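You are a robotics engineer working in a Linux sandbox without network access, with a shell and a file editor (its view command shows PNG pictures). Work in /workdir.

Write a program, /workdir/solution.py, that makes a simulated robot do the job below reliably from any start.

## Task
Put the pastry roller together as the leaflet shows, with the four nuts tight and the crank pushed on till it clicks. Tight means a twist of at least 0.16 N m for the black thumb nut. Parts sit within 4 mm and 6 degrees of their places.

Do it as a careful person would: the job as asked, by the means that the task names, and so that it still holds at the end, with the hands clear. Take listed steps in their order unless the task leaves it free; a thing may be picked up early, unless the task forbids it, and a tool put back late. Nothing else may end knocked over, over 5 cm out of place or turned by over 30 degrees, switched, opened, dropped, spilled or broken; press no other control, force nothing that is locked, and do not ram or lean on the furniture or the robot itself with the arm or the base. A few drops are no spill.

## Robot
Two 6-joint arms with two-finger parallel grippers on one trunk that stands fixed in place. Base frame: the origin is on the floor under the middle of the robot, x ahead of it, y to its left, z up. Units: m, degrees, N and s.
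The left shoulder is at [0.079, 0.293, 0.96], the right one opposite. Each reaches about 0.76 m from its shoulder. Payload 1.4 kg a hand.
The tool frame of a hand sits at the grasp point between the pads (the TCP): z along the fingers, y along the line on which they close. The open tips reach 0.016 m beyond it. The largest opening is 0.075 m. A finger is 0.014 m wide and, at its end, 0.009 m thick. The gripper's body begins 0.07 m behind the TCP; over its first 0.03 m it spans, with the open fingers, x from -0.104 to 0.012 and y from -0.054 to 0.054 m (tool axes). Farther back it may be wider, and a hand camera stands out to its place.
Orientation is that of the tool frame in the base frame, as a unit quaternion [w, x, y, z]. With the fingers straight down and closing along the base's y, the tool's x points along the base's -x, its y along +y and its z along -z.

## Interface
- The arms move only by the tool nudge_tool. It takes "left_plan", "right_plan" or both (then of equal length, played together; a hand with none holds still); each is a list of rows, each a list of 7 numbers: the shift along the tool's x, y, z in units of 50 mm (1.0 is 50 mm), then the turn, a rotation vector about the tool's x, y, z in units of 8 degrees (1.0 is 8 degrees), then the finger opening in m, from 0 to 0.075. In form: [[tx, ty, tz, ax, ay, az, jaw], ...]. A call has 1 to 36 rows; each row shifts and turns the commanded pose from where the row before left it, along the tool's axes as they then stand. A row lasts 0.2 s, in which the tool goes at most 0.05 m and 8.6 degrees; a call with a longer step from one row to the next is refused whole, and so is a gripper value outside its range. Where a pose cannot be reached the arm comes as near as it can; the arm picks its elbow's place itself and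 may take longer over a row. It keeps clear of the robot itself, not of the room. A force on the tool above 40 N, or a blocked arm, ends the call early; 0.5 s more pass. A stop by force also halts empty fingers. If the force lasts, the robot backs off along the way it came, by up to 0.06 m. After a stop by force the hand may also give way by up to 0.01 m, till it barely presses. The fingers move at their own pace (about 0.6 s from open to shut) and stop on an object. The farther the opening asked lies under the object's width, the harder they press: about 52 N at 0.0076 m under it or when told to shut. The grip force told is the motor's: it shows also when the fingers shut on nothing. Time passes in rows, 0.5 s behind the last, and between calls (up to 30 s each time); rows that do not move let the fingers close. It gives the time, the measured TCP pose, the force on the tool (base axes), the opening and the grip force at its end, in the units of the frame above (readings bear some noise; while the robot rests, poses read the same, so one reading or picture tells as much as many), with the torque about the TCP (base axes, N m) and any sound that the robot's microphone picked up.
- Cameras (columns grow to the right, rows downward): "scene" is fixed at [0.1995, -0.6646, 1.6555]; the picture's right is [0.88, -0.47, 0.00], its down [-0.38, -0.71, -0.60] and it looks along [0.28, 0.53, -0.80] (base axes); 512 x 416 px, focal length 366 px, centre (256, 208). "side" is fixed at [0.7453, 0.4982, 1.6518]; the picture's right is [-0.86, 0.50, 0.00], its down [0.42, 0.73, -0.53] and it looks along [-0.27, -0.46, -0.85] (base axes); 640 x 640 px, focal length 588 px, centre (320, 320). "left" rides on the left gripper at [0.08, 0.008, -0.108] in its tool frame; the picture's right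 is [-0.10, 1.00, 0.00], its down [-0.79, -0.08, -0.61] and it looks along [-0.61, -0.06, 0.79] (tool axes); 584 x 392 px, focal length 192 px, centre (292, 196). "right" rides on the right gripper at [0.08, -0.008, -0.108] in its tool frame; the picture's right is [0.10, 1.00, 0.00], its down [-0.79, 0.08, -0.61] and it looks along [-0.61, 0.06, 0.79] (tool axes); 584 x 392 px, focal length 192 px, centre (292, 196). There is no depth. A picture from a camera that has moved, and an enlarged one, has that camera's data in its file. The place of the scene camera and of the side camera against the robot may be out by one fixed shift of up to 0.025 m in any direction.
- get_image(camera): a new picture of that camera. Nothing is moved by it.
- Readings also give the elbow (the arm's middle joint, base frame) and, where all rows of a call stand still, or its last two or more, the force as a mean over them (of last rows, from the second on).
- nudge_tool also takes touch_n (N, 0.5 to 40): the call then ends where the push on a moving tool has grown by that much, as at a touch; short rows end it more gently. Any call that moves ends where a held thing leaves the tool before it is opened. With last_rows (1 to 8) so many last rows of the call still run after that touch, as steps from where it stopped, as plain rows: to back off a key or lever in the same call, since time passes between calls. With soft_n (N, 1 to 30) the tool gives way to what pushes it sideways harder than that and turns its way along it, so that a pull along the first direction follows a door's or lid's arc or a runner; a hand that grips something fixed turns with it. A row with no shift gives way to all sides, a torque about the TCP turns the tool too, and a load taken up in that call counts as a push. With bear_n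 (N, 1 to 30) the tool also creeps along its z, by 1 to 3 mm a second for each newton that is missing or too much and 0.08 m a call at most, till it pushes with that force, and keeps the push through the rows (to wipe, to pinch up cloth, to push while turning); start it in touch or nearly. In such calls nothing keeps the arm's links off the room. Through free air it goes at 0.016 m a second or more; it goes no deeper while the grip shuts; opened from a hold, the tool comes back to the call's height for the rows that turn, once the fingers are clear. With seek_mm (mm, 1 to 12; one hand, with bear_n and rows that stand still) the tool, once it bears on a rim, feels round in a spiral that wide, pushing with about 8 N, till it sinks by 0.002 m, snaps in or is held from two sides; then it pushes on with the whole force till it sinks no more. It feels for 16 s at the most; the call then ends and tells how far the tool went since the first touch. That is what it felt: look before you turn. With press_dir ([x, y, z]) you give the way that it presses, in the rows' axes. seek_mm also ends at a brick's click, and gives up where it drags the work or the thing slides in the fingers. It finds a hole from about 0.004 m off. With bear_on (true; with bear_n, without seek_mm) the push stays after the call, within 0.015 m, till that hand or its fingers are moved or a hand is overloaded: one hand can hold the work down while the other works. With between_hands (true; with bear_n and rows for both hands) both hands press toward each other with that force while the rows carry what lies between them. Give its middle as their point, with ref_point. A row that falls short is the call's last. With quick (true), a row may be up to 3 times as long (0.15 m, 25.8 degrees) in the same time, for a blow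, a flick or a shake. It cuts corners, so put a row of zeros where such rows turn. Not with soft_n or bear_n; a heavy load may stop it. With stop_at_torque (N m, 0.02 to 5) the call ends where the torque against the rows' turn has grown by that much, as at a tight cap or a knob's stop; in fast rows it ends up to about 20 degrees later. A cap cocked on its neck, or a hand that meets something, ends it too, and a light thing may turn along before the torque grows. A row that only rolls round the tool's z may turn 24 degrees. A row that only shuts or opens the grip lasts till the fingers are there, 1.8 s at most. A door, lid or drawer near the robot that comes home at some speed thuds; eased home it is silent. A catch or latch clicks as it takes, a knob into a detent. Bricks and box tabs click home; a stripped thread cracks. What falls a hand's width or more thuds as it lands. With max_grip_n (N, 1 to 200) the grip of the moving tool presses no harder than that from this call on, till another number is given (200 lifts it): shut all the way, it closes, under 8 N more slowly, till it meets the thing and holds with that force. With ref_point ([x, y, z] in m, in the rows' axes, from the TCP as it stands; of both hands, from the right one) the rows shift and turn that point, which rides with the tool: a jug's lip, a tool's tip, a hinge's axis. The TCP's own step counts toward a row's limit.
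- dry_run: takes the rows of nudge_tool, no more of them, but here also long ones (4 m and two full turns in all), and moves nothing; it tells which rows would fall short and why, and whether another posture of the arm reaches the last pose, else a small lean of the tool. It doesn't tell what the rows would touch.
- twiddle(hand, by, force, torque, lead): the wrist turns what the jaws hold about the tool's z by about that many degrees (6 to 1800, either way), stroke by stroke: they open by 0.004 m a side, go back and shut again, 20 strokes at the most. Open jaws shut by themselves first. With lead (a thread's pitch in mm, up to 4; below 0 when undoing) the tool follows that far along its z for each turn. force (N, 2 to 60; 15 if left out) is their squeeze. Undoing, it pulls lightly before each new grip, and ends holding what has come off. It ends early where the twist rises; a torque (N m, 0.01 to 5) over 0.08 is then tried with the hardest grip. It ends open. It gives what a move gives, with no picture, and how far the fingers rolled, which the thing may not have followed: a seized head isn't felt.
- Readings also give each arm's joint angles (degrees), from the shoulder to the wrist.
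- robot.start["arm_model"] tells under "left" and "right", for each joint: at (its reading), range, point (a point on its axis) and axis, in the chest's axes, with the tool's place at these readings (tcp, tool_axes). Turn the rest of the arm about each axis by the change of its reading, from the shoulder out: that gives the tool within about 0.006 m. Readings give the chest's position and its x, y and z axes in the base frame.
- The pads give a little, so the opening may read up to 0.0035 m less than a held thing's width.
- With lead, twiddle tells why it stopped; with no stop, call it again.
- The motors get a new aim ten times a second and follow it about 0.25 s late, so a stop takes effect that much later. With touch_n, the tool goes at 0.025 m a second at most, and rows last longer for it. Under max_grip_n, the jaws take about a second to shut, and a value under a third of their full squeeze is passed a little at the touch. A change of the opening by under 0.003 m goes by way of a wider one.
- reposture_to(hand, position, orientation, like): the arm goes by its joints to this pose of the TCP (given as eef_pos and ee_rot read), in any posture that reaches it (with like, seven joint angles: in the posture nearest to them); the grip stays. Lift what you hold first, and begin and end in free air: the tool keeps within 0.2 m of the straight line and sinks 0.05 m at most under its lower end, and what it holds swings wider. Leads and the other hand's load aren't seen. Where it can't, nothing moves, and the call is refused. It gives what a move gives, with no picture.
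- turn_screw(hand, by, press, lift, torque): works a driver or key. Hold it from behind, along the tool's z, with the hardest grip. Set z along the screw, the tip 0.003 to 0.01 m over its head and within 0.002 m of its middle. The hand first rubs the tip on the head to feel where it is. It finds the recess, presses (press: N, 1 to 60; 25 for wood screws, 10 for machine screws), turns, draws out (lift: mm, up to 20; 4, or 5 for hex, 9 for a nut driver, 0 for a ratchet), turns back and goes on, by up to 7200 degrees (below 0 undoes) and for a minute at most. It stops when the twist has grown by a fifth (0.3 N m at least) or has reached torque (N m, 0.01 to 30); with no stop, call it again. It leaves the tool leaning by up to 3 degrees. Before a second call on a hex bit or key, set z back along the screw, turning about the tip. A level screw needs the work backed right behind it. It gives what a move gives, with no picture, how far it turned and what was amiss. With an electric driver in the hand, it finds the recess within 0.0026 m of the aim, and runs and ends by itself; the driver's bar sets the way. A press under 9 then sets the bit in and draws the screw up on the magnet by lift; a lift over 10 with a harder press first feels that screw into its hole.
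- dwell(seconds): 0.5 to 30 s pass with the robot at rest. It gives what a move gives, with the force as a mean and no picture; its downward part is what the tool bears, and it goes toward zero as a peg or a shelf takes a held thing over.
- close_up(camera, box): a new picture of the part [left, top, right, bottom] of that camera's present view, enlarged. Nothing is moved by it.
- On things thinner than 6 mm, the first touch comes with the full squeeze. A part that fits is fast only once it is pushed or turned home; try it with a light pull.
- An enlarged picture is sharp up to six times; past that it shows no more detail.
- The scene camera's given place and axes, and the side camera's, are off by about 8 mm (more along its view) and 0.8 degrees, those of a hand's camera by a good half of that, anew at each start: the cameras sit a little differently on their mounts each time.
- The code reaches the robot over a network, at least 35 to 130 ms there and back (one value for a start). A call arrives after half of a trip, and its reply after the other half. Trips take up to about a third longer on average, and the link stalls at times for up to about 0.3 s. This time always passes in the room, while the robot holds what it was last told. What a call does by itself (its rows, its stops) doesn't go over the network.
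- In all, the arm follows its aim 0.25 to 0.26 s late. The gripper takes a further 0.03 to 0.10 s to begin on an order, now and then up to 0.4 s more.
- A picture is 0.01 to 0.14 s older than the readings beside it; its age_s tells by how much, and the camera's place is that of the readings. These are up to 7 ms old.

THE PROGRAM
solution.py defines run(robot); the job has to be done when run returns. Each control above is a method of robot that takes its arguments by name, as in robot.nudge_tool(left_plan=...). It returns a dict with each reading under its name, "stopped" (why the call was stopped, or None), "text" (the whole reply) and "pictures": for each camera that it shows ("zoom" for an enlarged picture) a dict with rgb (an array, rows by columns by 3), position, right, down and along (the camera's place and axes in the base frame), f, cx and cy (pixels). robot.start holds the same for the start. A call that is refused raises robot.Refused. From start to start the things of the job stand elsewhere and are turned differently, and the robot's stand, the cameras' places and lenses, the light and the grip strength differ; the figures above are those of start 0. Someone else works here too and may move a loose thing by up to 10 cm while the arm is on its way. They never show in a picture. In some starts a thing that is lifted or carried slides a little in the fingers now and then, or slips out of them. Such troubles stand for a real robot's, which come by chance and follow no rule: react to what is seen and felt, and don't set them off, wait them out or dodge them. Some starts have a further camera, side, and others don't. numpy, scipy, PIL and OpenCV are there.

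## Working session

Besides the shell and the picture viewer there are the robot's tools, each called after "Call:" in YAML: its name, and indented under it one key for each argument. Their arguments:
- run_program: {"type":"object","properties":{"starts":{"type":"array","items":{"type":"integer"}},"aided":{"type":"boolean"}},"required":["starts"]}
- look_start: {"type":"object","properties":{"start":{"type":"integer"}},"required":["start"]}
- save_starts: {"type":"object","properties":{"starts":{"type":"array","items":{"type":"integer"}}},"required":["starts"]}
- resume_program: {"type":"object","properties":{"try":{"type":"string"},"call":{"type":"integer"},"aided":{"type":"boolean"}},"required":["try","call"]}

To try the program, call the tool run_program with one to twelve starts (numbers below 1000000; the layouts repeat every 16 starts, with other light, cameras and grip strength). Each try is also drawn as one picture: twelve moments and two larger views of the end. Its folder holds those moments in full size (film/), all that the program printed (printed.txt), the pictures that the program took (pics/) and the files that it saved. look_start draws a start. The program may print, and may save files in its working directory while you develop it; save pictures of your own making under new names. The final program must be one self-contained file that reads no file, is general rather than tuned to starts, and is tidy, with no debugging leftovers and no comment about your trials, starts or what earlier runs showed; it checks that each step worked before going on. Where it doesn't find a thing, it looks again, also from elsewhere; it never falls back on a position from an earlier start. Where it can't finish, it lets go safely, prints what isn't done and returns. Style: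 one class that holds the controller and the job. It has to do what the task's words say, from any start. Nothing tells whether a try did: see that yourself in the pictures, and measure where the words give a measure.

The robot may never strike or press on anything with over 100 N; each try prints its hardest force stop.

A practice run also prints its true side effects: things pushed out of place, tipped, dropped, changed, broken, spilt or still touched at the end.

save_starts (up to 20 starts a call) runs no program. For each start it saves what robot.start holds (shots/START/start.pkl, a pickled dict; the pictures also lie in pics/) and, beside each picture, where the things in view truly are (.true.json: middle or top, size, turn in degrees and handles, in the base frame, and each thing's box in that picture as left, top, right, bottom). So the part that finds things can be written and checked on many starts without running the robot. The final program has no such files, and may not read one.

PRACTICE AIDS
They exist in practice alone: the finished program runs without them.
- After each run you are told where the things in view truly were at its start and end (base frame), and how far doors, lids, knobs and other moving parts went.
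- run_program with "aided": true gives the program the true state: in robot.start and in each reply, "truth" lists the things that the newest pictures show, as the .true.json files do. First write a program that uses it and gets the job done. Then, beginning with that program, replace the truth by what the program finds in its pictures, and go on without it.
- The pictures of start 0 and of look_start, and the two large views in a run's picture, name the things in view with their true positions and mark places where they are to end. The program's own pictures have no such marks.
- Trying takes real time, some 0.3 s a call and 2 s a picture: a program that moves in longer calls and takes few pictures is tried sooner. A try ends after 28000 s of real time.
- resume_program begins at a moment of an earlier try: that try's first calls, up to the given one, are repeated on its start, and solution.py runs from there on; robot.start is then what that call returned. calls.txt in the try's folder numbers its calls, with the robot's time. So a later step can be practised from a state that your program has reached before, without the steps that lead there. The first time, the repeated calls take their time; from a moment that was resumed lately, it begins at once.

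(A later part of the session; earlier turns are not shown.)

```bash
cd /workdir && cat src/c_vis.py
```

```text
# -------------------------------------------------------------------------------------- vision
# A picture has rgb, f, centre, the camera's pose, and the planes of the solids that block its view.

def planes_at(body, pose):
    return body.planes @ inv(pose)


def hidden(planes, eye, points):
    """Which points lie behind or deep inside one of the solids."""
    if not len(planes) or not len(points):
        return np.zeros(len(points), bool)
    rate = (planes[..., :3].reshape(-1, 3) @ (points - eye).T).reshape(len(planes), 12, -1)
    rate[np.abs(rate) < 1e-12] = 1e-12
    t = -(planes[..., :3] @ eye + planes[..., 3] + 0.4 * MM)[..., None] / rate
    enter, leave = np.where(rate < 0, t, 0).max(1), np.where(rate > 0, t, 1).min(1)
    return (enter < leave).any(0)


def project(picture, points):
    local = (points - origin(picture.pose)) @ picture.pose[:3, :3]
    return local[..., :2] / np.maximum(local[..., 2:], 0.01) * picture.f + picture.centre


def inside(picture, pixels, border=3):
    return ((pixels > border) & (pixels < np.array(picture.rgb.shape[1::-1]) - 1 - border)).all(-1)


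def outline(body, pose, picture):
    """The points and tangents of the edges that face the camera, in the body's own frame."""
    eye, edges = origin(inv(pose) @ picture.pose), body.edges
    sight, tangent, radius = eye - edges[:, :3], edges[:, 3:6], edges[:, 12:]
    across = np.cross(tangent, sight)
    sine = np.clip(np.abs(radius) / (norm(across, axis=1, keepdims=True) + 1e-9), 0, 0.99)
    across, sight = unit(across), unit(sight)
    points = (edges[:, :3] + across * radius * np.sqrt(1 - sine ** 2)
              + np.cross(across, tangent) * np.abs(radius) * sine)
    faces = (sight[:, None] * edges[:, 6:12].reshape(-1, 2, 3)).sum(2)
    facing = (faces.max(1) > 0.08) & (faces.min(1) < (0.1 if body.rounded else 2))
    seen = (facing | (radius[:, 0] != 0)) & (np.abs((sight * tangent).sum(1)) < 0.97)
    seen[seen] = ~hidden(body.planes, eye, points[seen])
    return points[seen], tangent[seen]


def in_view(picture, points, blocks=None):
    seen = inside(picture, project(picture, points))
    blocks = picture.blocks if blocks is None else np.concatenate([picture.blocks, blocks])
    seen[seen] = ~hidden(blocks, origin(picture.pose), points[seen])
    return seen


def painted(body, pose, picture):
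    """The spots of paint that face the camera."""
    sight = unit(origin(inv(pose) @ picture.pose) - body.paint[:, :3])
    paint = body.paint[(sight * body.paint[:, 3:6]).sum(1) > 0.2]
    return paint[:, :3], paint[:, 6].astype(int)


def sample(image, pixels):
    pixels = pixels.astype(np.float32)
    return cv2.remap(image, pixels[..., 0], pixels[..., 1], cv2.INTER_LINEAR,
                     borderMode=cv2.BORDER_REPLICATE)


def edges_near(picture, pixels, tangents, reach):
    """The offsets and strengths of the strongest picture edges across each model edge."""
    stride = max(1.0, reach / 12)
    steps = np.arange(-np.ceil(reach / stride) - 2, np.ceil(reach / stride) + 3) * stride
    across = pixels[:, None] + steps[:, None] * (tangents[:, ::-1] * [-1, 1])[:, None]
    colours = sum(sample(picture.smooth, across + k * tangents[:, None])
                  for k in (-1.5, 0, 1.5)) / 3
    slope = norm(colours[:, 2:] - colours[:, :-2], axis=2) / (norm(colours[:, 1:-1], axis=2) + 60)
    before, here, after = slope[:, :-2], slope[:, 1:-1], slope[:, 2:]
    peak = np.where((here > before) & (here >= after) & (here > 0.02), here, 0)
    bend = np.minimum(before - 2 * here + after, -1e-6)
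    offsets = steps[2:-2] + stride * np.clip(0.5 * (before - after) / bend, -0.5, 0.5)
    best = np.argsort(-peak, 1)[:, :4]
    peak = np.take_along_axis(peak, best, 1)
    return np.take_along_axis(offsets, best, 1), peak ** 2 / (peak ** 2 + 0.07 ** 2)


def fit(body, pose, pictures, covariance, widths, blocks=None, mean=None):
    """Moves a body till its edges lie on those of the pictures.

    The widths (mm) are the ever narrower bands in which edges are looked for.  Gives the pose, the
    share of the edges that were found, the share that was in view, and the pictures' information.
    """
    mean, stiffness = pose if mean is None else mean, inv(covariance)
    found = Record(pose=pose, score=0.0, share=0.0, information=np.zeros((6, 6)))
    for width in widths:
        bands, found.share = [], 0.0
        for picture in pictures:
            points, tangents = outline(body, pose, picture)
            seen = in_view(picture, act(pose, points), blocks)
            if seen.sum() < 8:
                continue
            found.share = max(found.share, seen.mean())
            points, tangents = points[seen], tangents[seen]
            pixels = project(picture, act(pose, points))
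            along = unit(project(picture, act(pose, points + tangents * MM)) - pixels)
            depth = np.median(act(inv(picture.pose) @ pose, points)[:, 2])
            sigma = max(0.8, width * MM * picture.f / depth)
            offsets, strength = edges_near(picture, pixels, along, 2.5 * sigma + 1)
            across = along[:, ::-1] * [-1, 1]
            bands.append((picture, points, across, (pixels * across).sum(1)[:, None] + offsets,
                          strength, sigma))
        if not bands:
            return found
        for _ in range(4):
            information, pull, support = np.zeros((6, 6)), np.zeros(6), []
            for picture, points, across, goals, strength, sigma in bands:
                to_camera = inv(picture.pose) @ pose
                local = act(to_camera, points)
                miss = goals - (project(picture, act(pose, points)) * across).sum(1)[:, None]
                votes = strength * np.exp(-0.5 * (miss / sigma) ** 2)
                total = votes.sum(1)
                weight = total / (total + 0.1) / sigma ** 2 / 3
                slope = np.c_[across, -(across * local[:, :2]).sum(1) / local[:, 2]]
                slope = picture.f / local[:, 2:] * slope @ to_camera[:3, :3]
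                slope = np.c_[slope, np.radians(np.cross(points, slope))]
                information += slope.T @ (slope * weight[:, None])
                pull += slope.T @ (weight * (votes * miss).sum(1) / (total + 1e-12))
                support.append(votes.max(1))
            pull += stiffness @ untwist(inv(pose) @ mean)
            pose = pose @ twist(np.linalg.solve(information + stiffness, pull))
        found.pose, found.score, found.information = pose, np.concatenate(support).mean(), information
    return found


def locate(body, pose, picture, covariance, blocks):
    """The best of several fits that begin as far around the pose as its covariance suggests."""
    best, deviations = None, np.linalg.cholesky(covariance).T
    for step in np.r_[np.zeros((1, 6)), deviations, -deviations]:
        if best and norm(act(twist(step), body.corners) - body.corners, axis=1).max() < 2.5 * MM:
            continue
        found = fit(body, pose @ twist(step), [picture], covariance, (3.5, 2, 1.2, 0.7, 0.45),
                    blocks, pose)
        if best is None or found.score > best.score + 0.01:
            best = found
    best.merit = best.score * (0.65 + 0.35 * colour_match(body, best.pose, picture, blocks))
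    return best


def colour_maps(picture):
    """How much each pixel looks like each of the parts' colours."""
    if picture.colours is None:
        rgb = picture.smooth / picture.white + 4
        r, g, b = np.moveaxis(rgb, -1, 0)
        bright = rgb.max(-1) / np.percentile(rgb.max(-1), 70)
        pale = rgb.min(-1) / rgb.max(-1)
        rough = cv2.blur(np.abs(bright - cv2.blur(bright, (9, 9))), (11, 11))
        picture.colours = np.stack([
            ramp(g / r, 1.08, 1.3) * ramp(g / b, 0.9, 1.05),
            ramp(g / r - b / g, 0.1, 0.25) * ramp(g / r, 0.5, 0.6) * ramp(g / r, 1.25, 1.1),
            ramp(pale, 0.65, 0.78) * ramp(bright, 0.6, 0.95),
            ramp(r / g, 1.7, 2.1),
            ramp(bright, 0.7, 0.45) * ramp(pale, 0.55, 0.7),
            ramp(pale, 0.5, 0.7),
            ramp(pale, 0.5, 0.7) * ramp(rough, 0.015, 0.045),
            ramp(b / r, 0.7, 1.0)]).astype(np.float32)
    return picture.colours


def colour_match(body, pose, picture, blocks=None):
    points, colours = painted(body, pose, picture)
    seen = in_view(picture, act(pose, points), blocks)
    if not seen.any():
        return 0.0
    u, v = project(picture, act(pose, points[seen])).round().astype(int).T
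    return float(colour_maps(picture)[colours[seen], v, u].mean())


def edge_maps(picture, reach):
    """For eight directions: how strong an edge of that direction lies near each pixel."""
    level = norm(picture.smooth, axis=2) + 60
    dx, dy = (cv2.Sobel(picture.smooth, cv2.CV_32F, *order, ksize=1) for order in ((1, 0), (0, 1)))
    xx, xy, yy = (cv2.GaussianBlur((a * b).sum(2) / level ** 2, (0, 0), 0.8)
                  for a, b in ((dx, dx), (dx, dy), (dy, dy)))
    power, direction = np.hypot(xx - yy, 2 * xy), np.arctan2(2 * xy, xx - yy)
    strength = power / (power + 0.08 ** 2)
    disc = cv2.getStructuringElement(cv2.MORPH_ELLIPSE, (2 * max(1, round(reach / 2)) + 1,) * 2)
    maps = [strength * ramp(-np.cos(direction - k * np.pi / 4), 0.3, 0.9) for k in range(8)]
    return np.stack([cv2.GaussianBlur(cv2.dilate(m.astype(np.float32), disc), (0, 0), reach / 3)
                     for m in maps])


def open_view(picture):
    """Which pixels the hand leaves free."""
    height, width = picture.rgb.shape[:2]
    v, u = grid(np.arange(2, height, 4), np.arange(2, width, 4))
    rays = np.c_[(np.c_[u, v] - picture.centre) / picture.f, np.ones(len(u))]
    free = ~hidden(picture.blocks, origin(picture.pose), act(picture.pose, rays))
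    free = free.reshape(len(range(2, height, 4)), -1).astype(np.uint8)
    return cv2.resize(cv2.erode(free, None), (width, height), interpolation=cv2.INTER_NEAREST) > 0


def sweep(body, rest, picture, area, count):
    """The best few poses of a body that rests as given, anywhere in the area (x0, x1, y0, y1)."""
    grain, colours = body.grain * MM, colour_maps(picture)
    anchor = act(rest, np.array([body.anchor[:3]]) * MM)[0]
    places = np.stack(grid(np.arange(*area[:2], grain), np.arange(*area[2:], grain), anchor[2:]), 1)
    places = places[inside(picture, project(picture, places))]
    u, v = project(picture, places).astype(int).T
    places = places[cv2.blur(colours[body.anchor[3]], (5, 5))[v, u] > 0.35]
    places = places[in_view(picture, places)]
    if not len(places):
        return []
    depth = np.median(norm(places - origin(picture.pose), axis=1))
    free = open_view(picture)
    edges = np.where(free, edge_maps(picture, max(2.0, grain * picture.f / depth)), 0.3)
    edges, colours = (np.pad(maps, ((0, 0), (1, 1), (1, 1)))
                      for maps in (edges, np.where(free, colours, 0.3)))
    size = norm(act(rest, body.corners)[:, :2] - anchor[:2], axis=1).max()
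    period = body.period if abs(rest[2, 2]) > 0.9 else 360
    yaws = np.linspace(0, period, 1 + int(np.radians(period) * size / grain / 1.5), endpoint=False)
    poses = turn(Z, yaws) @ shift(*-anchor) @ rest
    scores = np.zeros((len(places), len(yaws)))
    cells = np.unique(np.floor(places[:, :2] / 0.14), axis=0, return_inverse=True)[1].ravel()
    sketch = Record(**{**vars(body), "edges": body.edges[::len(body.edges) // 110 + 1]})

    def gather(maps, layers, points, where):
        u, v = np.moveaxis(project(picture, where[:, None] + points) + 1.5, -1, 0).astype(int)
        return maps[layers, v.clip(0, maps.shape[1] - 1), u.clip(0, maps.shape[2] - 1)].mean(1)

    for cell in range(cells.max() + 1):
        members = np.flatnonzero(cells == cell)
        middle = places[members].mean(0)
        for k, pose in enumerate(poses):
            if k % (1 + len(poses) // 30) == 0:
                points, tangents = outline(sketch, shift(*middle) @ pose, picture)
                dabs, hues = painted(body, shift(*middle) @ pose, picture)
            marks, ahead = act(pose, points), act(pose, points + tangents * MM)
            du, dv = (project(picture, middle + ahead) - project(picture, middle + marks)).T
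            bins = np.round(np.arctan2(dv, du) * 8 / np.pi).astype(int) % 8
            few = slice(None, None, len(marks) // 10 + 1)
            likely = members[gather(edges, bins[few], marks[few], places[members]) > 0.2]
            if len(likely):
                scores[likely, k] = (gather(edges, bins, marks, places[likely])
                                     * (0.3 + gather(colours, hues, act(pose, dabs), places[likely])))
    best = []
    while len(best) < count and scores.max() > 0.3:
        i, k = np.unravel_index(scores.argmax(), scores.shape)
        best.append(shift(*places[i]) @ poses[k])
        near = norm(places - places[i], axis=1) < max(0.02, 0.45 * min(size, 0.08))
        alike = np.abs((yaws - yaws[k] + period / 2) % max(period, 1) - period / 2) < 35
        scores[np.ix_(near, alike)] = 0
    return best
```

```bash
cd /workdir && sed -n 1,330p src/d_ctl.py
```

```text
# ------------------------------------------------------------------------------- the workplace

TABLE = 0.74                                 # first guess; the base's own height corrects it
BENCH = (0.15, 0.78, -0.68, 0.70)            # where parts are looked for: x0, x1, y0, y1
CELL, MAP_CORNER, MAP_SIZE = 2 * MM, np.array([-0.2, -0.9]), (580, 900)
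MARGINS = np.array([1.5, 5, 12, 24]) * MM    # the grades of clearance
PACES = np.array([10, 10, 15, 25, 38]) * MM    # the length of a row at each of them
TRUNK = shape(box((-100, -420, 0), (160, 420, 863), step=None),
              *[rod((60, y, 0), (60, y, 1000), 52, step=None) for y in (300, -300)])
# The robot itself keeps these balls around its hand (x, y, z, radius) off a box around its trunk.
GUARD_BALLS = np.array([(x, y * side, z, radius) for side in (1, -1) for x, y, z, radius in (
    (2, 56, -32, 41), (-15, 38, -87, 55), (-116, 63, -66, 30), (87, 6, -147, 42))]) * MM
GUARD_BOX = np.array([0.132, 0.42, 0.87])
KIT = {"cap": 2, "lower bearing": 2, "riser": 2, "pan": 1, "middle bearing": 2, "short roller": 2,
       "crank": 1, "nut": 4, "feed table": 1}    # both rollers look like the short one from afar
LIKELY, FOUND, SURE = 0.3, 0.36, 0.55        # merits of a part that is found in pictures
HOVER = 0.045 * EZ                           # from where a lying part is approached
LIFT = shift(*np.outer(HOVER, [0, 1]))
DETOUR = 16                                  # the cost above which a regrasp is considered
STRAIN = 30                                  # the cost above which a far part is drawn nearer
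STROKE, STROKE_STEP = 210, 3                 # the longest turn of a nut in one grip, and its steps
THREAD, NUT_GAP = 1.25 * MM, 44 * MM
TIGHT = 0.36                                 # N m as read; well over the 0.16 N m that are asked for
NO_BLOCKS = np.zeros((0, 12, 4))


class Setback(Exception):
    """A step did not work out; the thing, if one is named, has to be looked for anew."""

    def __init__(self, message, thing=None):
        super().__init__(message)
        self.thing = thing


def thing_at(kind, pose):
    """A thing in the workplace.

    Once it is built in, its seat is its pose in the base's frame; it is home when that is checked.
    """
    return Record(kind=kind, body=SHAPES[kind], pose=pose, seat=None, home=False, misses=0,
                  regrasps=0, astray=False, missing=False)


def centre_of(thing):
    return act(thing.pose, thing.body.skin).mean(0)


class Assembler:
    """The controller of both arms and the job that they do."""

    def __init__(self, robot):
        self.robot = robot
        count = len(ARM_ERRORS)
        self.state = np.r_[np.zeros(2 * count), 0.42, 0, TABLE, 0]
        self.doubt = np.diag(np.r_[ARM_ERRORS, ARM_ERRORS, 0.3, 0.3, 0.03, 90] ** 2)
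        self.arms = [Record(name=name, slots=slice(k * count, (k + 1) * count), way=np.zeros(6),
                            stickiness=np.full(6, 0.9), jaw=0.075, load=None, grip=None, mount=None, white=np.ones(3))
                     for k, name in enumerate(SIDE)]
        self.base = thing_at("base", None)
        self.base.missing = True
        self.things, self.dice = [], np.random.default_rng(0)
        self.far, self.level, self.clicked = 0.62, None, False
        self.read(robot.start)
        for arm in self.arms:
            arm.aim = arm.q

    # -------------------------------------------------------------------------------- the arms

    def read(self, reply):
        self.reply = reply
        self.clicked |= "snap" in str(reply.get("heard"))
        for arm in self.arms:
            a, mirror = reply[arm.name + "_joint angles"], -SIDE[arm.name]
            arm.q = np.array([mirror * a[0], a[1], a[3], a[4], mirror * (a[5] - 90), mirror * a[6]])
            arm.gap = reply[arm.name + "_finger_gap"]

    def pose(self, arm, q=None):
        return true_pose(arm.name, arm.q if q is None else q, self.state[arm.slots])

    def joints(self, arm, pose):
        return true_joints(arm.name, pose, self.state[arm.slots])

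    def send(self, arm, aims, **options):
        """Plays a row for each of the aims, or more if it is far; tells whether all of them ran."""
        aims = np.r_[[arm.aim], aims]
        poses = forward(arm.name, aims)[0]
        length, angle = apart(poses[:-1], poses[1:])
        aims = np.concatenate([np.linspace(a, b, 2 + int(excess))[1:] for a, b, excess
                               in zip(aims, aims[1:], np.maximum(length / 0.046, angle / 8))])
        for part in np.split(aims, range(36, len(aims), 36)):
            poses = forward(arm.name, np.r_[[arm.aim], part])[0]
            rows = untwist(inv(poses[:-1]) @ poses[1:]) / np.repeat([0.05, 8], 3)
            plan = [[*row, float(arm.jaw)] for row in rows.tolist()]
            try:
                self.read(self.robot.nudge_tool(**{arm.name + "_plan": plan}, **options))
            except self.robot.Refused as refusal:
                raise Setback(f"a move was refused ({refusal})") from refusal
            arm.aim = part[-1]
            if self.reply["stopped"] or "out of reach" in self.reply["text"]:
                if not self.reply["stopped"]:
                    self.relax(arm)
                arm.aim, arm.way = arm.q, np.zeros(6)
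                return False
        return True

    def relax(self, arm):
        """Takes back an aim that the arm could not reach."""
        position, orientation, like = (self.reply[arm.name + key]
                                       for key in ("_eef_pos", "_ee_rot", "_joint angles"))
        with suppress(self.robot.Refused):
            self.read(self.robot.reposture_to(hand=arm.name, position=position,
                                              orientation=orientation, like=like))

    @staticmethod
    def lag(arm, q):
        return friction(q) * arm.stickiness * arm.way

    def follow(self, arm, path, pace=0.035, rest=0, **options):
        """Moves along a path of joint angles at a pace (m a row), leading the joints' friction."""
        path = np.array(path)
        tools = forward(arm.name, path)[0]
        length, angle = apart(tools[:-1], tools[1:])
        pace = np.broadcast_to(pace, len(path))[1:]
        clock = np.r_[0, np.cumsum(np.maximum(length / pace, angle / np.minimum(6.3, 400 * pace)))]
        ticks = np.linspace(0, clock[-1], int(np.ceil(clock[-1] + 1e-6)) + 1)[1:]
        if len(ticks) > 3:
            ticks = np.r_[ticks[:-1], clock[-1] - 0.3, clock[-1]]
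        rows = np.stack([np.interp(ticks, clock, joint) for joint in path.T], 1)
        offset = arm.aim - path[0] - self.lag(arm, path[0])
        aims, turning = [], path[0]
        for q in rows:
            moves = (q - turning) * arm.way > 0
            moves |= np.abs(q - turning) > 0.07
            arm.way = np.where(moves, np.sign(q - turning), arm.way)
            turning = np.where(moves, q, turning)
            aims.append(turning + offset + self.lag(arm, turning))
        aims = np.clip(aims + aims[-1:] * rest, JOINT_LOW - OVERRUN, JOINT_HIGH + OVERRUN)
        return self.send(arm, aims, **options)

    def reach(self, arm, poses):
        """Joint angles for some poses; the tool leans outward where it has to."""
        swing, leans = self.joints(arm, poses)[:, 0], np.arange(0, 30, 0.5)[:, None]
        leaning = turn(Z, swing) @ turn(Y, -leans) @ turn(Z, -swing) @ poses
        leaning[..., :3, 3] = origin(poses)
        q = self.joints(arm, leaning)
        best = (slack(q).clip(None, 0) - 0.1 * leans).argmax(0)
        return q[best, np.arange(len(poses))].clip(JOINT_LOW, JOINT_HIGH)

    def straight(self, arm, start, goal):
        distance, angle = apart(start, goal)
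        count = 2 + int(max(distance / 0.005, angle / 2))
        return np.r_[[self.joints(arm, start)],
                     self.reach(arm, between(start, goal, np.linspace(0, 1, count)[1:]))]

    def glide(self, arm, goal, pace=0.015, start=None, **options):
        """Moves the tool along a straight line."""
        start = self.pose(arm) if start is None else start
        return self.follow(arm, self.straight(arm, start, goal), pace, **options)

    def settle(self, arm, goal, within, way=np.zeros(3), tries=4):
        """Corrects the tool's pose in free air till the readings agree with the goal; a joint that
        turns back shows by its overshoot how much friction it has."""
        for _ in range(tries):
            before = arm.way
            if miss(self.pose(arm), goal, way) < within or not self.glide(arm, goal):
                break
            overshoot = (arm.q - self.reach(arm, goal[None])[0]) * (arm.way - before) / 2
            arm.stickiness = np.clip(arm.stickiness - 0.25 * overshoot / friction(arm.q), 0.4, 1.25)

    def set_jaws(self, arm, opening):
        arm.jaw = opening
        self.send(arm, np.tile(arm.aim, (2 + int(abs(opening - arm.gap) / 0.03), 1)))

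    # ----------------------------------------------------------------------------- clear paths

    def standing(self, without=None):
        return [t for t in self.things
                if t is not without and not any(t is arm.load for arm in self.arms)]

    def relief(self, floor=0.025, without=None):
        """Height maps of the workplace, one for each grade of clearance."""
        standing = self.standing(without)
        bodies = [(t.body, t.pose) for t in standing] + [(TRUNK, np.eye(4))]
        solids = [act(pose, corners) for body, pose in bodies for corners in body.solids]
        heights = np.zeros(MAP_SIZE, np.float32)
        for corners in sorted(solids, key=lambda c: c[:, 2].max()):
            cells = np.round((corners[:, 1::-1] - MAP_CORNER[::-1]) / CELL * 16).astype(np.int32)
            cv2.fillConvexPoly(heights, cv2.convexHull(cells), float(corners[:, 2].max()), shift=4)
        # Beyond the farthest part stand other things, the tall leaflet among them.
        self.far = max([self.far] + [act(t.pose, t.body.corners)[:, 0].max() for t in standing])
        beyond = MAP_CORNER[0] + CELL * np.arange(MAP_SIZE[0])[:, None] - self.far - 0.025
        heights = np.maximum(heights, self.table() + np.maximum(
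            0.16 if self.level is None else floor, np.where(beyond > 0, 2.5 * beyond, -1)))
        discs = [cv2.getStructuringElement(cv2.MORPH_ELLIPSE, (2 * int(m / CELL) + 1,) * 2)
                 for m in MARGINS]
        return np.stack([cv2.dilate(heights.astype(np.float32), disc) + margin
                         for disc, margin in zip(discs, MARGINS)], -1)

    def table(self):
        return self.state[-2]

    @staticmethod
    def sunk(relief, points):
        """How deep a cloud of points lies in each of the height maps."""
        cells = ((points[..., :2] - MAP_CORNER) / CELL + 0.5).astype(int)
        i, j = cells[..., 0].clip(0, MAP_SIZE[0] - 1), cells[..., 1].clip(0, MAP_SIZE[1] - 1)
        return (relief[i, j] - points[..., 2:]).max(-2)

    def shortfall(self, arm, relief, q, gap, load=None):
        """How much higher hand, forearm and load (points in the tool's frame) have to be for
        each grade of clearance."""
        read, elbow, wrist = forward(arm.name, q)
        forearm = wrist[..., None, :] + np.linspace(0, 0.8, 18)[:, None] * (elbow - wrist)[..., None, :]
        hand = act(self.pose(arm, q), hand_skin(gap) if load is None else np.r_[hand_skin(gap), load])
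        rims = self.table() + 0.014 - hand[..., :len(PALM_SKIN), 2].min(-1, keepdims=True)
        beyond = np.abs(act(read, GUARD_BALLS[:, :3])) - GUARD_BOX
        overhang = (GUARD_BALLS[:, 3:] + MARGINS) ** 2 - (beyond[..., :2].clip(0) ** 2).sum(-1)[..., None]
        guard = np.where(overhang > 0, np.sqrt(np.abs(overhang)) - beyond[..., 2:], -1).max(-2)
        return np.maximum(np.maximum(self.sunk(relief, hand), np.maximum(guard, rims)),
                          self.sunk(relief, forearm - 0.035 * EZ)[..., [2, 2, 3, 3]])

    def clearance(self, *arguments):
        """How many of the margins are kept; 0 is a collision."""
        return (self.shortfall(*arguments) < 0).sum(-1)

    def load_skin(self, arm):
        return None if arm.load is None else act(arm.grip, arm.load.body.skin)

    def route(self, arm, goal, relief):
        """The lowest clear path to the goal's joint angles, and the clearance along it."""
        gap, load = max(arm.gap, arm.jaw), self.load_skin(arm)
        ends, best = to_polar(np.array([arm.q, goal])), (-np.inf, None, None)
        reach = UPPER_ARM + FOREARM - 0.004
        for rise, pull in zip(*grid((-1, 0, 0.03, 0.06, 0.1, 0.15, 0.21), (0, 0.06))):
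            vias = ends - [0, pull, 0, 0, 0, 0]
            vias[:, 2] = np.maximum(vias[:, 2], min(0.38, ends[:, 2].max() + rise))
            vias[:, 1] = np.clip(vias[:, 1], 0.14, np.sqrt(reach ** 2 - vias[:, 2] ** 2))
            corners = [ends[0], *(vias if rise >= 0 or pull else []), ends[1]]
            path = [ends[:1]]
            for a, b in zip(corners, corners[1:]):
                count = 1 + int(norm((b - a) * [0.008, 1, 1, 0.004, 0.004, 0.002]) / 0.011)
                path.append(np.linspace(a, b, count + 1)[1:])
            limits = np.minimum(JOINT_LOW, arm.q), np.maximum(JOINT_HIGH, arm.q)
            path = np.clip(from_polar(np.concatenate(path)), *limits)
            grades = self.clearance(arm, relief, path, gap, load)
            places = origin(self.pose(arm, path))
            wanted = np.minimum(*(grades[k] + norm(places - places[k], axis=1) // 0.035
                                  for k in (0, -1))).clip(0, len(MARGINS))
            merit = -np.sum(np.maximum(0, wanted - grades) * np.where(grades, 1, 100))
            if merit > best[0]:
                best = merit, path, grades
            if merit == 0:
                break
        return best[1:] if best[0] > -100 else (None, None)

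    def travel(self, arm, goal, relief=None):
        """Takes the arm to the goal's joint angles, the other one being out of the way."""
        for other in self.arms:
            if other is not arm and np.abs(other.q - self.rest_joints(other)).max() > 12:
                self.drive(other, self.rest_joints(other), self.relief())
        return self.drive(arm, goal, self.relief() if relief is None else relief)

    def drive(self, arm, goal, relief):
        path, grades = self.route(arm, goal, relief)
        if path is None or not self.follow(arm, path, PACES[grades], rest=1):
            return False
        if arm.load is None:
            arm.aim = (arm.aim + arm.q + self.lag(arm, arm.q)) / 2
        return True

    @staticmethod
    def rest_joints(arm):
        return np.array([50 * SIDE[arm.name], -10, 112, 74, 0, 0])

    # -------------------------------------------------------------------------------- pictures

    def photo(self, arm, box=None):
        """A picture of the arm's camera, enlarged to the box if one is given."""
        reply = (self.robot.get_image(camera=arm.name) if box is None else
                 self.robot.close_up(camera=arm.name, box=[float(b) for b in box]))
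        data = next(iter(reply["pictures"].values()))
        rgb = np.asarray(data["rgb"])
        picture = Record(arm=arm, q=arm.q, gap=arm.gap, rgb=rgb, f=data["f"], white=arm.white,
                         centre=np.array([data["cx"], data["cy"]]) - 0.5, colours=None,
                         smooth=cv2.GaussianBlur(rgb.astype(np.float32), (0, 0), 0.7))
        if arm.mount is None:
            camera = shift(*data["position"])
            camera[:3, :3] = np.c_[data["right"], data["down"], data["along"]]
            arm.mount = twist(untwist(inv(forward(arm.name, arm.q)[0]) @ camera))
            arm.f, arm.size = picture.f, rgb.shape[1::-1]
        return self.register(picture)

    def register(self, picture):
        """Places a picture by the present calibration."""
        picture.tool = self.pose(picture.arm, picture.q)
        picture.pose = picture.tool @ picture.arm.mount
        picture.blocks = np.concatenate([planes_at(PALM, picture.tool)[:2]] + [
            planes_at(FINGER, picture.tool @ finger) for finger in finger_poses(picture.gap)]
            + [TRUNK.planes[:1]])
        return picture

    def photo_of(self, arm, points, border=0.02):
        """A picture enlarged to just show the points with a border around them."""
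        size = np.array(arm.size)
        camera = Record(pose=self.pose(arm) @ arm.mount, f=arm.f, centre=size / 2)
        padded = points[:, None] + border * np.r_[AXES, -AXES]
        pixels = project(camera, padded.reshape(-1, 3)).clip(0, size)
        half = size / 2 * np.clip((np.ptp(pixels, axis=0) / size).max(), 1 / 6, 1)
        middle = np.clip((pixels.min(0) + pixels.max(0)) / 2, half, size - half)
        return self.photo(arm, np.r_[middle - half, middle + half] if half[0] < 0.48 * size[0] else None)

    def viewpoints(self, arm, target, distance, relief):
        """Yields joint angles from which the camera looks down on the target, best first."""
        yaw, pitch, roll, farther = grid(np.arange(-120, 121, 15), np.arange(-40, 51, 7.5),
                                         (-30, -20, -10, 0, 10, 20, 30), (1, 1.2))
        sight = np.array([-0.19, 0, 0.98])
        tools = (shift(*target) @ hanging(yaw, pitch, roll)
                 @ shift(*(-origin(arm.mount) - np.outer(farther * distance, sight)).T))
        q = self.joints(arm, tools)
        slant = np.degrees(np.arccos(-tools[:, 2, :3] @ sight))
        cost = (0.7 * np.abs(slant - 15) + 0.2 * np.abs(yaw) + 0.2 * np.abs(roll) + 40 * farther
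                + 0.05 * np.abs(q - arm.q).max(1))
        usable = np.flatnonzero(slack(q) > 3)
        for k in usable[np.argsort(cost[usable])][:400]:
            if self.clearance(arm, relief, q[k], max(arm.gap, arm.jaw), self.load_skin(arm)) > 3:
                yield q[k], cost[k]

    def look_at(self, arm, target, distance, unlike=()):
        """Brings the camera over the target, in a posture unlike the given ones."""
        relief = self.relief()
```

```bash
cd /workdir && sed -n 331,600p src/d_ctl.py
```

```text
        views = self.viewpoints(arm, target, distance, relief)
        if len(unlike):
            views = sorted(views, key=lambda view: view[1] - min(
                min(50, norm((view[0] - q) * [1, 1, 1, 1, 1, 0.5])) for q in unlike))
        return any(self.travel(arm, q, relief) for (q, _), _ in zip(views, range(4)))

    # ----------------------------------------------------------------------------- calibration

    def calibrate_mount(self, arm):
        """Finds the camera's place on the hand from the fingers, and its colour cast."""
        picture = self.photo(arm, (146, 150, 438, 346))
        picture.blocks, fingers = NO_BLOCKS, fingers_shape(arm.gap)
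        doubt = spread(np.array([4, 4, 8]), 0.3, inv(arm.mount))
        starts = arm.mount[:3, :3] @ np.array(grid((-6, 0, 6), (-6, 0, 6), (-6, 6))) * MM
        best = max((fit(fingers, start, [picture], doubt, (3, 1.5, 0.7, 0.3), mean=picture.tool)
                    for start in picture.tool @ shift(*starts)), key=lambda found: found.score)
        if best.score > 0.5:
            arm.mount = inv(best.pose) @ picture.pose
        backs = np.stack(grid([7 * MM], (arm.gap / 2 + 6 * MM) * np.array([1, -1]),
                              np.linspace(-35, -15, 20) * MM), 1)
        grey = np.median(sample(picture.smooth, project(picture, act(best.pose, backs))[None])[0], 0)
        arm.white = (grey / grey.mean()).astype(np.float32)
        return best.score > 0.5

    def base_pose(self, state):
        return shift(*np.moveaxis(state[..., -4:-1], -1, 0)) @ turn(Z, state[..., -1])

    def sight_base(self, pictures, widths=(3, 1.5, 0.7, 0.4), starts=()):
        """Fits the base in pictures from one posture and updates the calibration with that.

        Gives the base's pose as the hand has to take it in this posture, or None.
        """
        arm, q = pictures[0].arm, pictures[0].q
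        tool, base = self.register(pictures[0]).tool, self.base_pose(self.state)
        for picture in pictures[1:]:
            self.register(picture)
        nudges = np.r_[ARM_ERRORS, ARM_ERRORS, MM, MM, MM, 1] * 0.01
        states = self.state + np.diag(nudges)
        seen = inv(base) @ tool @ inv(true_pose(arm.name, q, states[:, arm.slots]))
        slopes = untwist(seen @ self.base_pose(states)).T / nudges
        wobble = slopes[:, arm.slots][:, -6:]
        self.doubt[-4:, -4:] += np.diag([0.2 * MM, 0.2 * MM, 0, 0.05]) ** 2
        doubt = slopes @ self.doubt @ slopes.T + wobble @ spread(0.8, 0.15) @ wobble.T
        built = [t for t in self.things if t.home and t.kind in BLOCKS]
        body = combined([(self.base.body, np.eye(4))] + [(t.body, t.seat) for t in built])
        found = max((fit(body, start, pictures, doubt, widths, self.blocks(self.base, *built), base)
                     for start in (starts if len(starts) else [base])), key=lambda f: f.score)
        if found.score < 0.3 or found.share < 0.08:
            return None
        gain = self.doubt @ slopes.T @ inv(doubt)
        left = inv(inv(doubt) + found.information) + spread(0.2, 0.03)
        self.state = self.state + gain @ untwist(inv(base) @ found.pose)
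        self.doubt = self.doubt - gain @ (doubt - left) @ gain.T
        self.base.pose = self.base_pose(self.state)
        for thing in self.things:
            if thing.home:
                thing.pose = self.base.pose @ thing.seat
        return self.pose(arm, q) @ inv(tool) @ found.pose

    def find_base(self, arm):
        """Searches for the base from several places; gives the picture that shows it."""
        body, rest = self.base.body, shift(z=self.table())
        known = [] if self.base.pose is None else [origin(self.base.pose)[:2]]
        for x, y in known + [(0.42, y * SIDE[arm.name]) for y in (0.12, -0.1, 0.35)]:
            self.look_at(arm, (x, y, self.table()), 0.42)
            for glimpse in sweep(body, rest, self.photo(arm), BENCH, 1):
                if norm(origin(glimpse)[:2] - (x, y)) > 0.04:
                    self.look_at(arm, origin(glimpse), 0.42)
                picture = self.photo_of(arm, act(glimpse, body.corners), 0.05)
                starts = sweep(body, rest, picture, around(glimpse, 0.1), 1)
                if starts and self.base.missing:
                    self.state[-4:-2], self.state[-1] = origin(starts[0])[:2], heading(starts[0])
                    self.doubt[-4:, -4:] += np.diag([0.05, 0.05, 0, 20]) ** 2
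                if starts and self.sight_base([picture], (10, 7, 4, 2, 1), starts) is not None:
                    self.base.missing = False
                    return picture
        raise Setback("the base was not found", self.base)

    def calibrate(self):
        """Has each arm look at the base in several postures."""
        prior, pictures = self.doubt.copy(), []
        for arm in self.arms[::-1]:
            self.set_jaws(arm, 0.075)
            self.photo(arm)
            self.look_at(arm, (0.42, 0.12 * SIDE[arm.name], self.table()), 0.42)
            self.calibrate_mount(arm)
            own = [self.find_base(arm)]
            for _ in range(4):
                self.look_at(arm, origin(self.base.pose) + 0.04 * EZ, 0.34, [picture.q for picture in own])
                own.append(self.photo_of(arm, act(self.base.pose, self.base.body.corners)))
                self.sight_base(own[-1:], (10, 6, 3, 1.5, 0.7))
            pictures += own
        self.doubt = prior
        for picture in pictures:
            self.sight_base([picture])
        self.things.append(self.base)

    # ----------------------------------------------------------------------- finding the parts

    def blocks(self, thing, *excepted):
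        """The solids of the other things that may hide this one."""
        others = [(arm.load, self.pose(arm) @ arm.grip) for arm in self.arms if arm.load is not None]
        others += [(t, t.pose) for t in self.standing() if t.kind not in ("tray", "cradle")]
        return np.concatenate([NO_BLOCKS] + [
            planes_at(t.body, pose) for t, pose in others if norm(origin(pose - thing.pose)) < 0.25
            and not any(t is other for other in (thing, *excepted))])

    def judge(self, thing, pictures, doubt):
        """Rates a supposed part by all the pictures, and takes its pose from the clearest one."""
        total, weights, clearest, start = 0.0, 0.0, 0.0, thing.pose
        for picture in pictures:
            if in_view(picture, act(start, thing.body.corners)).mean() < 0.45:
                continue
            blocks = self.blocks(thing)
            found = fit(thing.body, start, [picture], spread(*doubt, start), (4, 2.5, 1.5, 0.8), blocks)
            merit = found.score * (0.5 + 0.5 * colour_match(thing.body, found.pose, picture, blocks))
            total, weights = total + merit * found.share ** 2, weights + found.share ** 2
            clearness = merit * found.share * picture.f / norm(origin(picture.pose - start)) ** 0.5
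            if clearness > clearest:
                thing.pose, clearest = found.pose, clearness
        thing.merit = total / (weights + 0.25)
        return thing

    @staticmethod
    def overlaps(thing, others):
        body = thing.body
        core = act(thing.pose, 0.75 * body.skin + 0.25 * body.skin.mean(0))
        width = np.ptp(body.corners, axis=0)[:2].min()
        return any(norm(centre_of(other) - centre_of(thing)) < 0.8 * width if other.kind == thing.kind else
                   (planes_at(other.body, other.pose) @ np.c_[core, np.ones(len(core))].T
                    < 2 * MM).all(1).any(0).mean() > 0.15 for other in others)

    def search(self, kind, count, pictures, area=BENCH, astray=False):
        """The likeliest parts of a kind that the pictures show besides the known things.

        Parts that have gone astray may lie on any side, and aslant on top of something.
        """
        body, tried, chosen = SHAPES[kind], [], []
        doubt = np.array([(7, 7, 7), (6, 6, 6)] if astray else [(7, 7, 2.5), (1, 1, 5)])
        for rest, _ in rests(kind)[:None if astray else 1]:
            for picture in pictures:
                for start in sweep(body, shift(z=self.table() + 2 * MM) @ rest, picture, area, count + 1):
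                    found = fit(body, start, [picture], spread(*doubt, start), (4, 2.5, 1.5, 0.8))
                    thing = thing_at(kind, found.pose)
                    if found.score < 0.42 or self.overlaps(thing, self.things + [
                            t for t in chosen if t.merit > SURE and not astray]):
                        continue
                    tried.append(self.judge(thing, pictures, doubt))
                    chosen = []
                    for thing in sorted(tried, key=lambda t: -t.merit):
                        if thing.merit > LIKELY and not self.overlaps(thing, chosen):
                            chosen.append(thing)
                if sum(thing.merit > SURE for thing in chosen) >= count:
                    break
        return chosen[:count]

    def find_trays(self, pictures):
        """Finds the trays as grey rectangles on the table."""
        step, yaws, scores = 5 * MM, np.arange(-90, 90, 3), []
        xs, ys = (np.arange(0, size * CELL, step) + corner for size, corner in zip(MAP_SIZE, MAP_CORNER))
        points = np.stack(grid(xs, ys, [self.table() + TRAY_RIM * MM]), 1)
        grey = sum(in_view(picture, points).reshape(len(xs), -1) * (sample(
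            colour_maps(picture)[TIN], project(picture, points).reshape(len(xs), -1, 2)) - 0.5)
            for picture in pictures).clip(-0.5, 0.5)
        around_middle = np.stack(grid(*[np.arange(-50, 51) * step] * 2, [0]), 1)
        for yaw in yaws:
            beyond = (np.abs(act(turn(Z, -yaw), around_middle)) - TRAY * MM)[:, :2].max(1)
            rim = np.where(np.abs(beyond) < 0.025, -np.sign(beyond), 0).reshape(101, 101)
            scores.append(cv2.filter2D(grey, -1, rim / np.abs(rim).sum()))
        scores = np.array(scores) * ((xs > BENCH[0]) & (xs < BENCH[1]))[:, None]
        for _ in range(2):
            k, i, j = np.unravel_index(scores.argmax(), scores.shape)
            if scores[k, i, j] > 0.25:
                tray = thing_at("tray", shift(xs[i], ys[j], self.table()) @ turn(Z, yaws[k]))
                tray.pose = fit(tray.body, tray.pose, pictures, spread(np.array([5, 5, 0.01]), np.array(
                    [0.01, 0.01, 2])), (5, 3.5, 2.5), self.blocks(tray)).pose
                self.things.append(tray)
            scores[:, np.hypot(xs[:, None] - xs[i], ys - ys[j]) < 0.3] = 0

    def loose(self, *kinds):
        return [t for t in self.things if t.kind in kinds and t.seat is None]

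    def nearer_arm(self, point):
        return self.arms[int(point[1] < 0)]

    def name_roller(self, roller):
        """Tells from a close look which way round a roller lies, and how long its shaft is."""
        arm = self.nearer_arm(origin(roller.pose))
        self.look_at(arm, origin(roller.pose), 0.27)
        picture = self.photo_of(arm, act(roller.pose, roller.body.corners), 0.03)
        roller.pose = max((locate(roller.body, pose, picture, spread(np.array([7, 5, 3]), 2), NO_BLOCKS)
                           for pose in roller.pose @ turn(Z, [0, 180])), key=lambda f: f.merit).pose
        stub = shape(rod((85, 0, 0), (100, 0, 0), 6, ends=(False, True), step=1))
        roller.stub = fit(stub, roller.pose, [picture], spread(0.7, 0.3), (1.2, 0.7)).score

    def overview(self, offset=0.0):
        """Pictures that cover the whole bench."""
        pictures = []
        for x, y in ((0.29, 0.2), (0.29, 0.47), (0.46, 0.47), (0.63, 0.47), (0.63, 0.2), (0.46, 0.2),
                     (0.29, -0.07), (0.29, -0.33), (0.46, -0.33), (0.63, -0.33), (0.63, -0.07), (0.46, -0.07)):
            arm = self.nearer_arm((x, y))
            if self.look_at(arm, (x, y + origin(self.base.pose)[1] + offset, self.table()), 0.4):
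                pictures.append(self.photo(arm, (146, 0, 438, 196)))
        return pictures

    def survey(self):
        """Finds the parts and the trays, and marks the level ground between them."""
        pictures = []
        for offset in (0, 0.09, -0.09):
            pictures = self.overview(offset) + pictures
            for kind, count in KIT.items():
                if len(self.loose(kind)) < count:
                    self.things += self.search(kind, count - len(self.loose(kind)), pictures)
            if len(self.loose(*KIT)) == sum(KIT.values()):
                break
        else:
            raise Setback("some of the parts were not found")
        self.find_trays(pictures)
        for thing in self.loose(*KIT):
            thing.pose = shift(z=-self.footing(thing)) @ thing.pose
        self.far, level = 0.0, np.zeros(MAP_SIZE, np.uint8)
        bounds = self.loose("base", "tray") if len(self.loose("tray")) == 2 else self.things
        corners = np.concatenate([act(t.pose, t.body.corners) for t in bounds])[:, 1::-1]
        cells = np.round((corners - MAP_CORNER[::-1]) / CELL).astype(np.int32)
        self.level = cv2.fillConvexPoly(level, cv2.convexHull(cells), 1) > 0
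        rollers = self.loose("short roller")
        for roller in rollers:
            self.name_roller(roller)
            self.things.append(thing_at("cradle", roller.pose))
        longer = max(rollers, key=lambda roller: roller.stub)
        longer.kind, longer.body = "long roller", SHAPES["long roller"]

    def find_near(self, kind, guesses):
        """Looks closely for a part at some guesses and around the first; gives the likeliest."""
        spot, pictures = np.r_[origin(guesses[0])[:2], self.table() + 0.03], []
        arm = self.nearer_arm(spot)
        for _ in range(3):
            if self.look_at(arm, spot, 0.33, [picture.q for picture in pictures]):
                pictures.append(self.photo_of(arm, spot[None], 0.14))
        found = [self.judge(thing_at(kind, pose), pictures, (6, 5)) for pose in guesses]
        found = [t for t in found if not self.overlaps(t, self.things)]
        found += self.search(kind, 1, pictures, around(guesses[0], 0.2), astray=True)
        found = sorted((t for t in found if t.merit > FOUND), key=lambda t: -t.merit)[:1]
        for t in found:
            t.pose = fit(t.body, t.pose, pictures, spread(8, 6), (4, 2.5, 1.5), self.blocks(t)).pose
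        return found

    def refind(self, thing, guesses=()):
        """Looks for a part that was moved or dropped: at some guesses, around its last place, and
        then everywhere."""
        self.things = [t for t in self.things if t is not thing]
        found = self.find_near(thing.kind, [thing.pose, *guesses])
        area = BENCH[0], self.far + 0.04, *BENCH[2:]
        for offset in (0, 0.09):
            if all(t.merit < FOUND + 0.1 for t in found):
                for glimpse in self.search(thing.kind, 3, self.overview(offset), area, astray=True):
                    if all(t.merit < SURE for t in found):
                        found += self.find_near(thing.kind, [glimpse.pose])
        self.things.append(thing)
        if found:
            thing.pose = max(found, key=lambda t: t.merit).pose
            thing.missing, thing.astray = False, True
```

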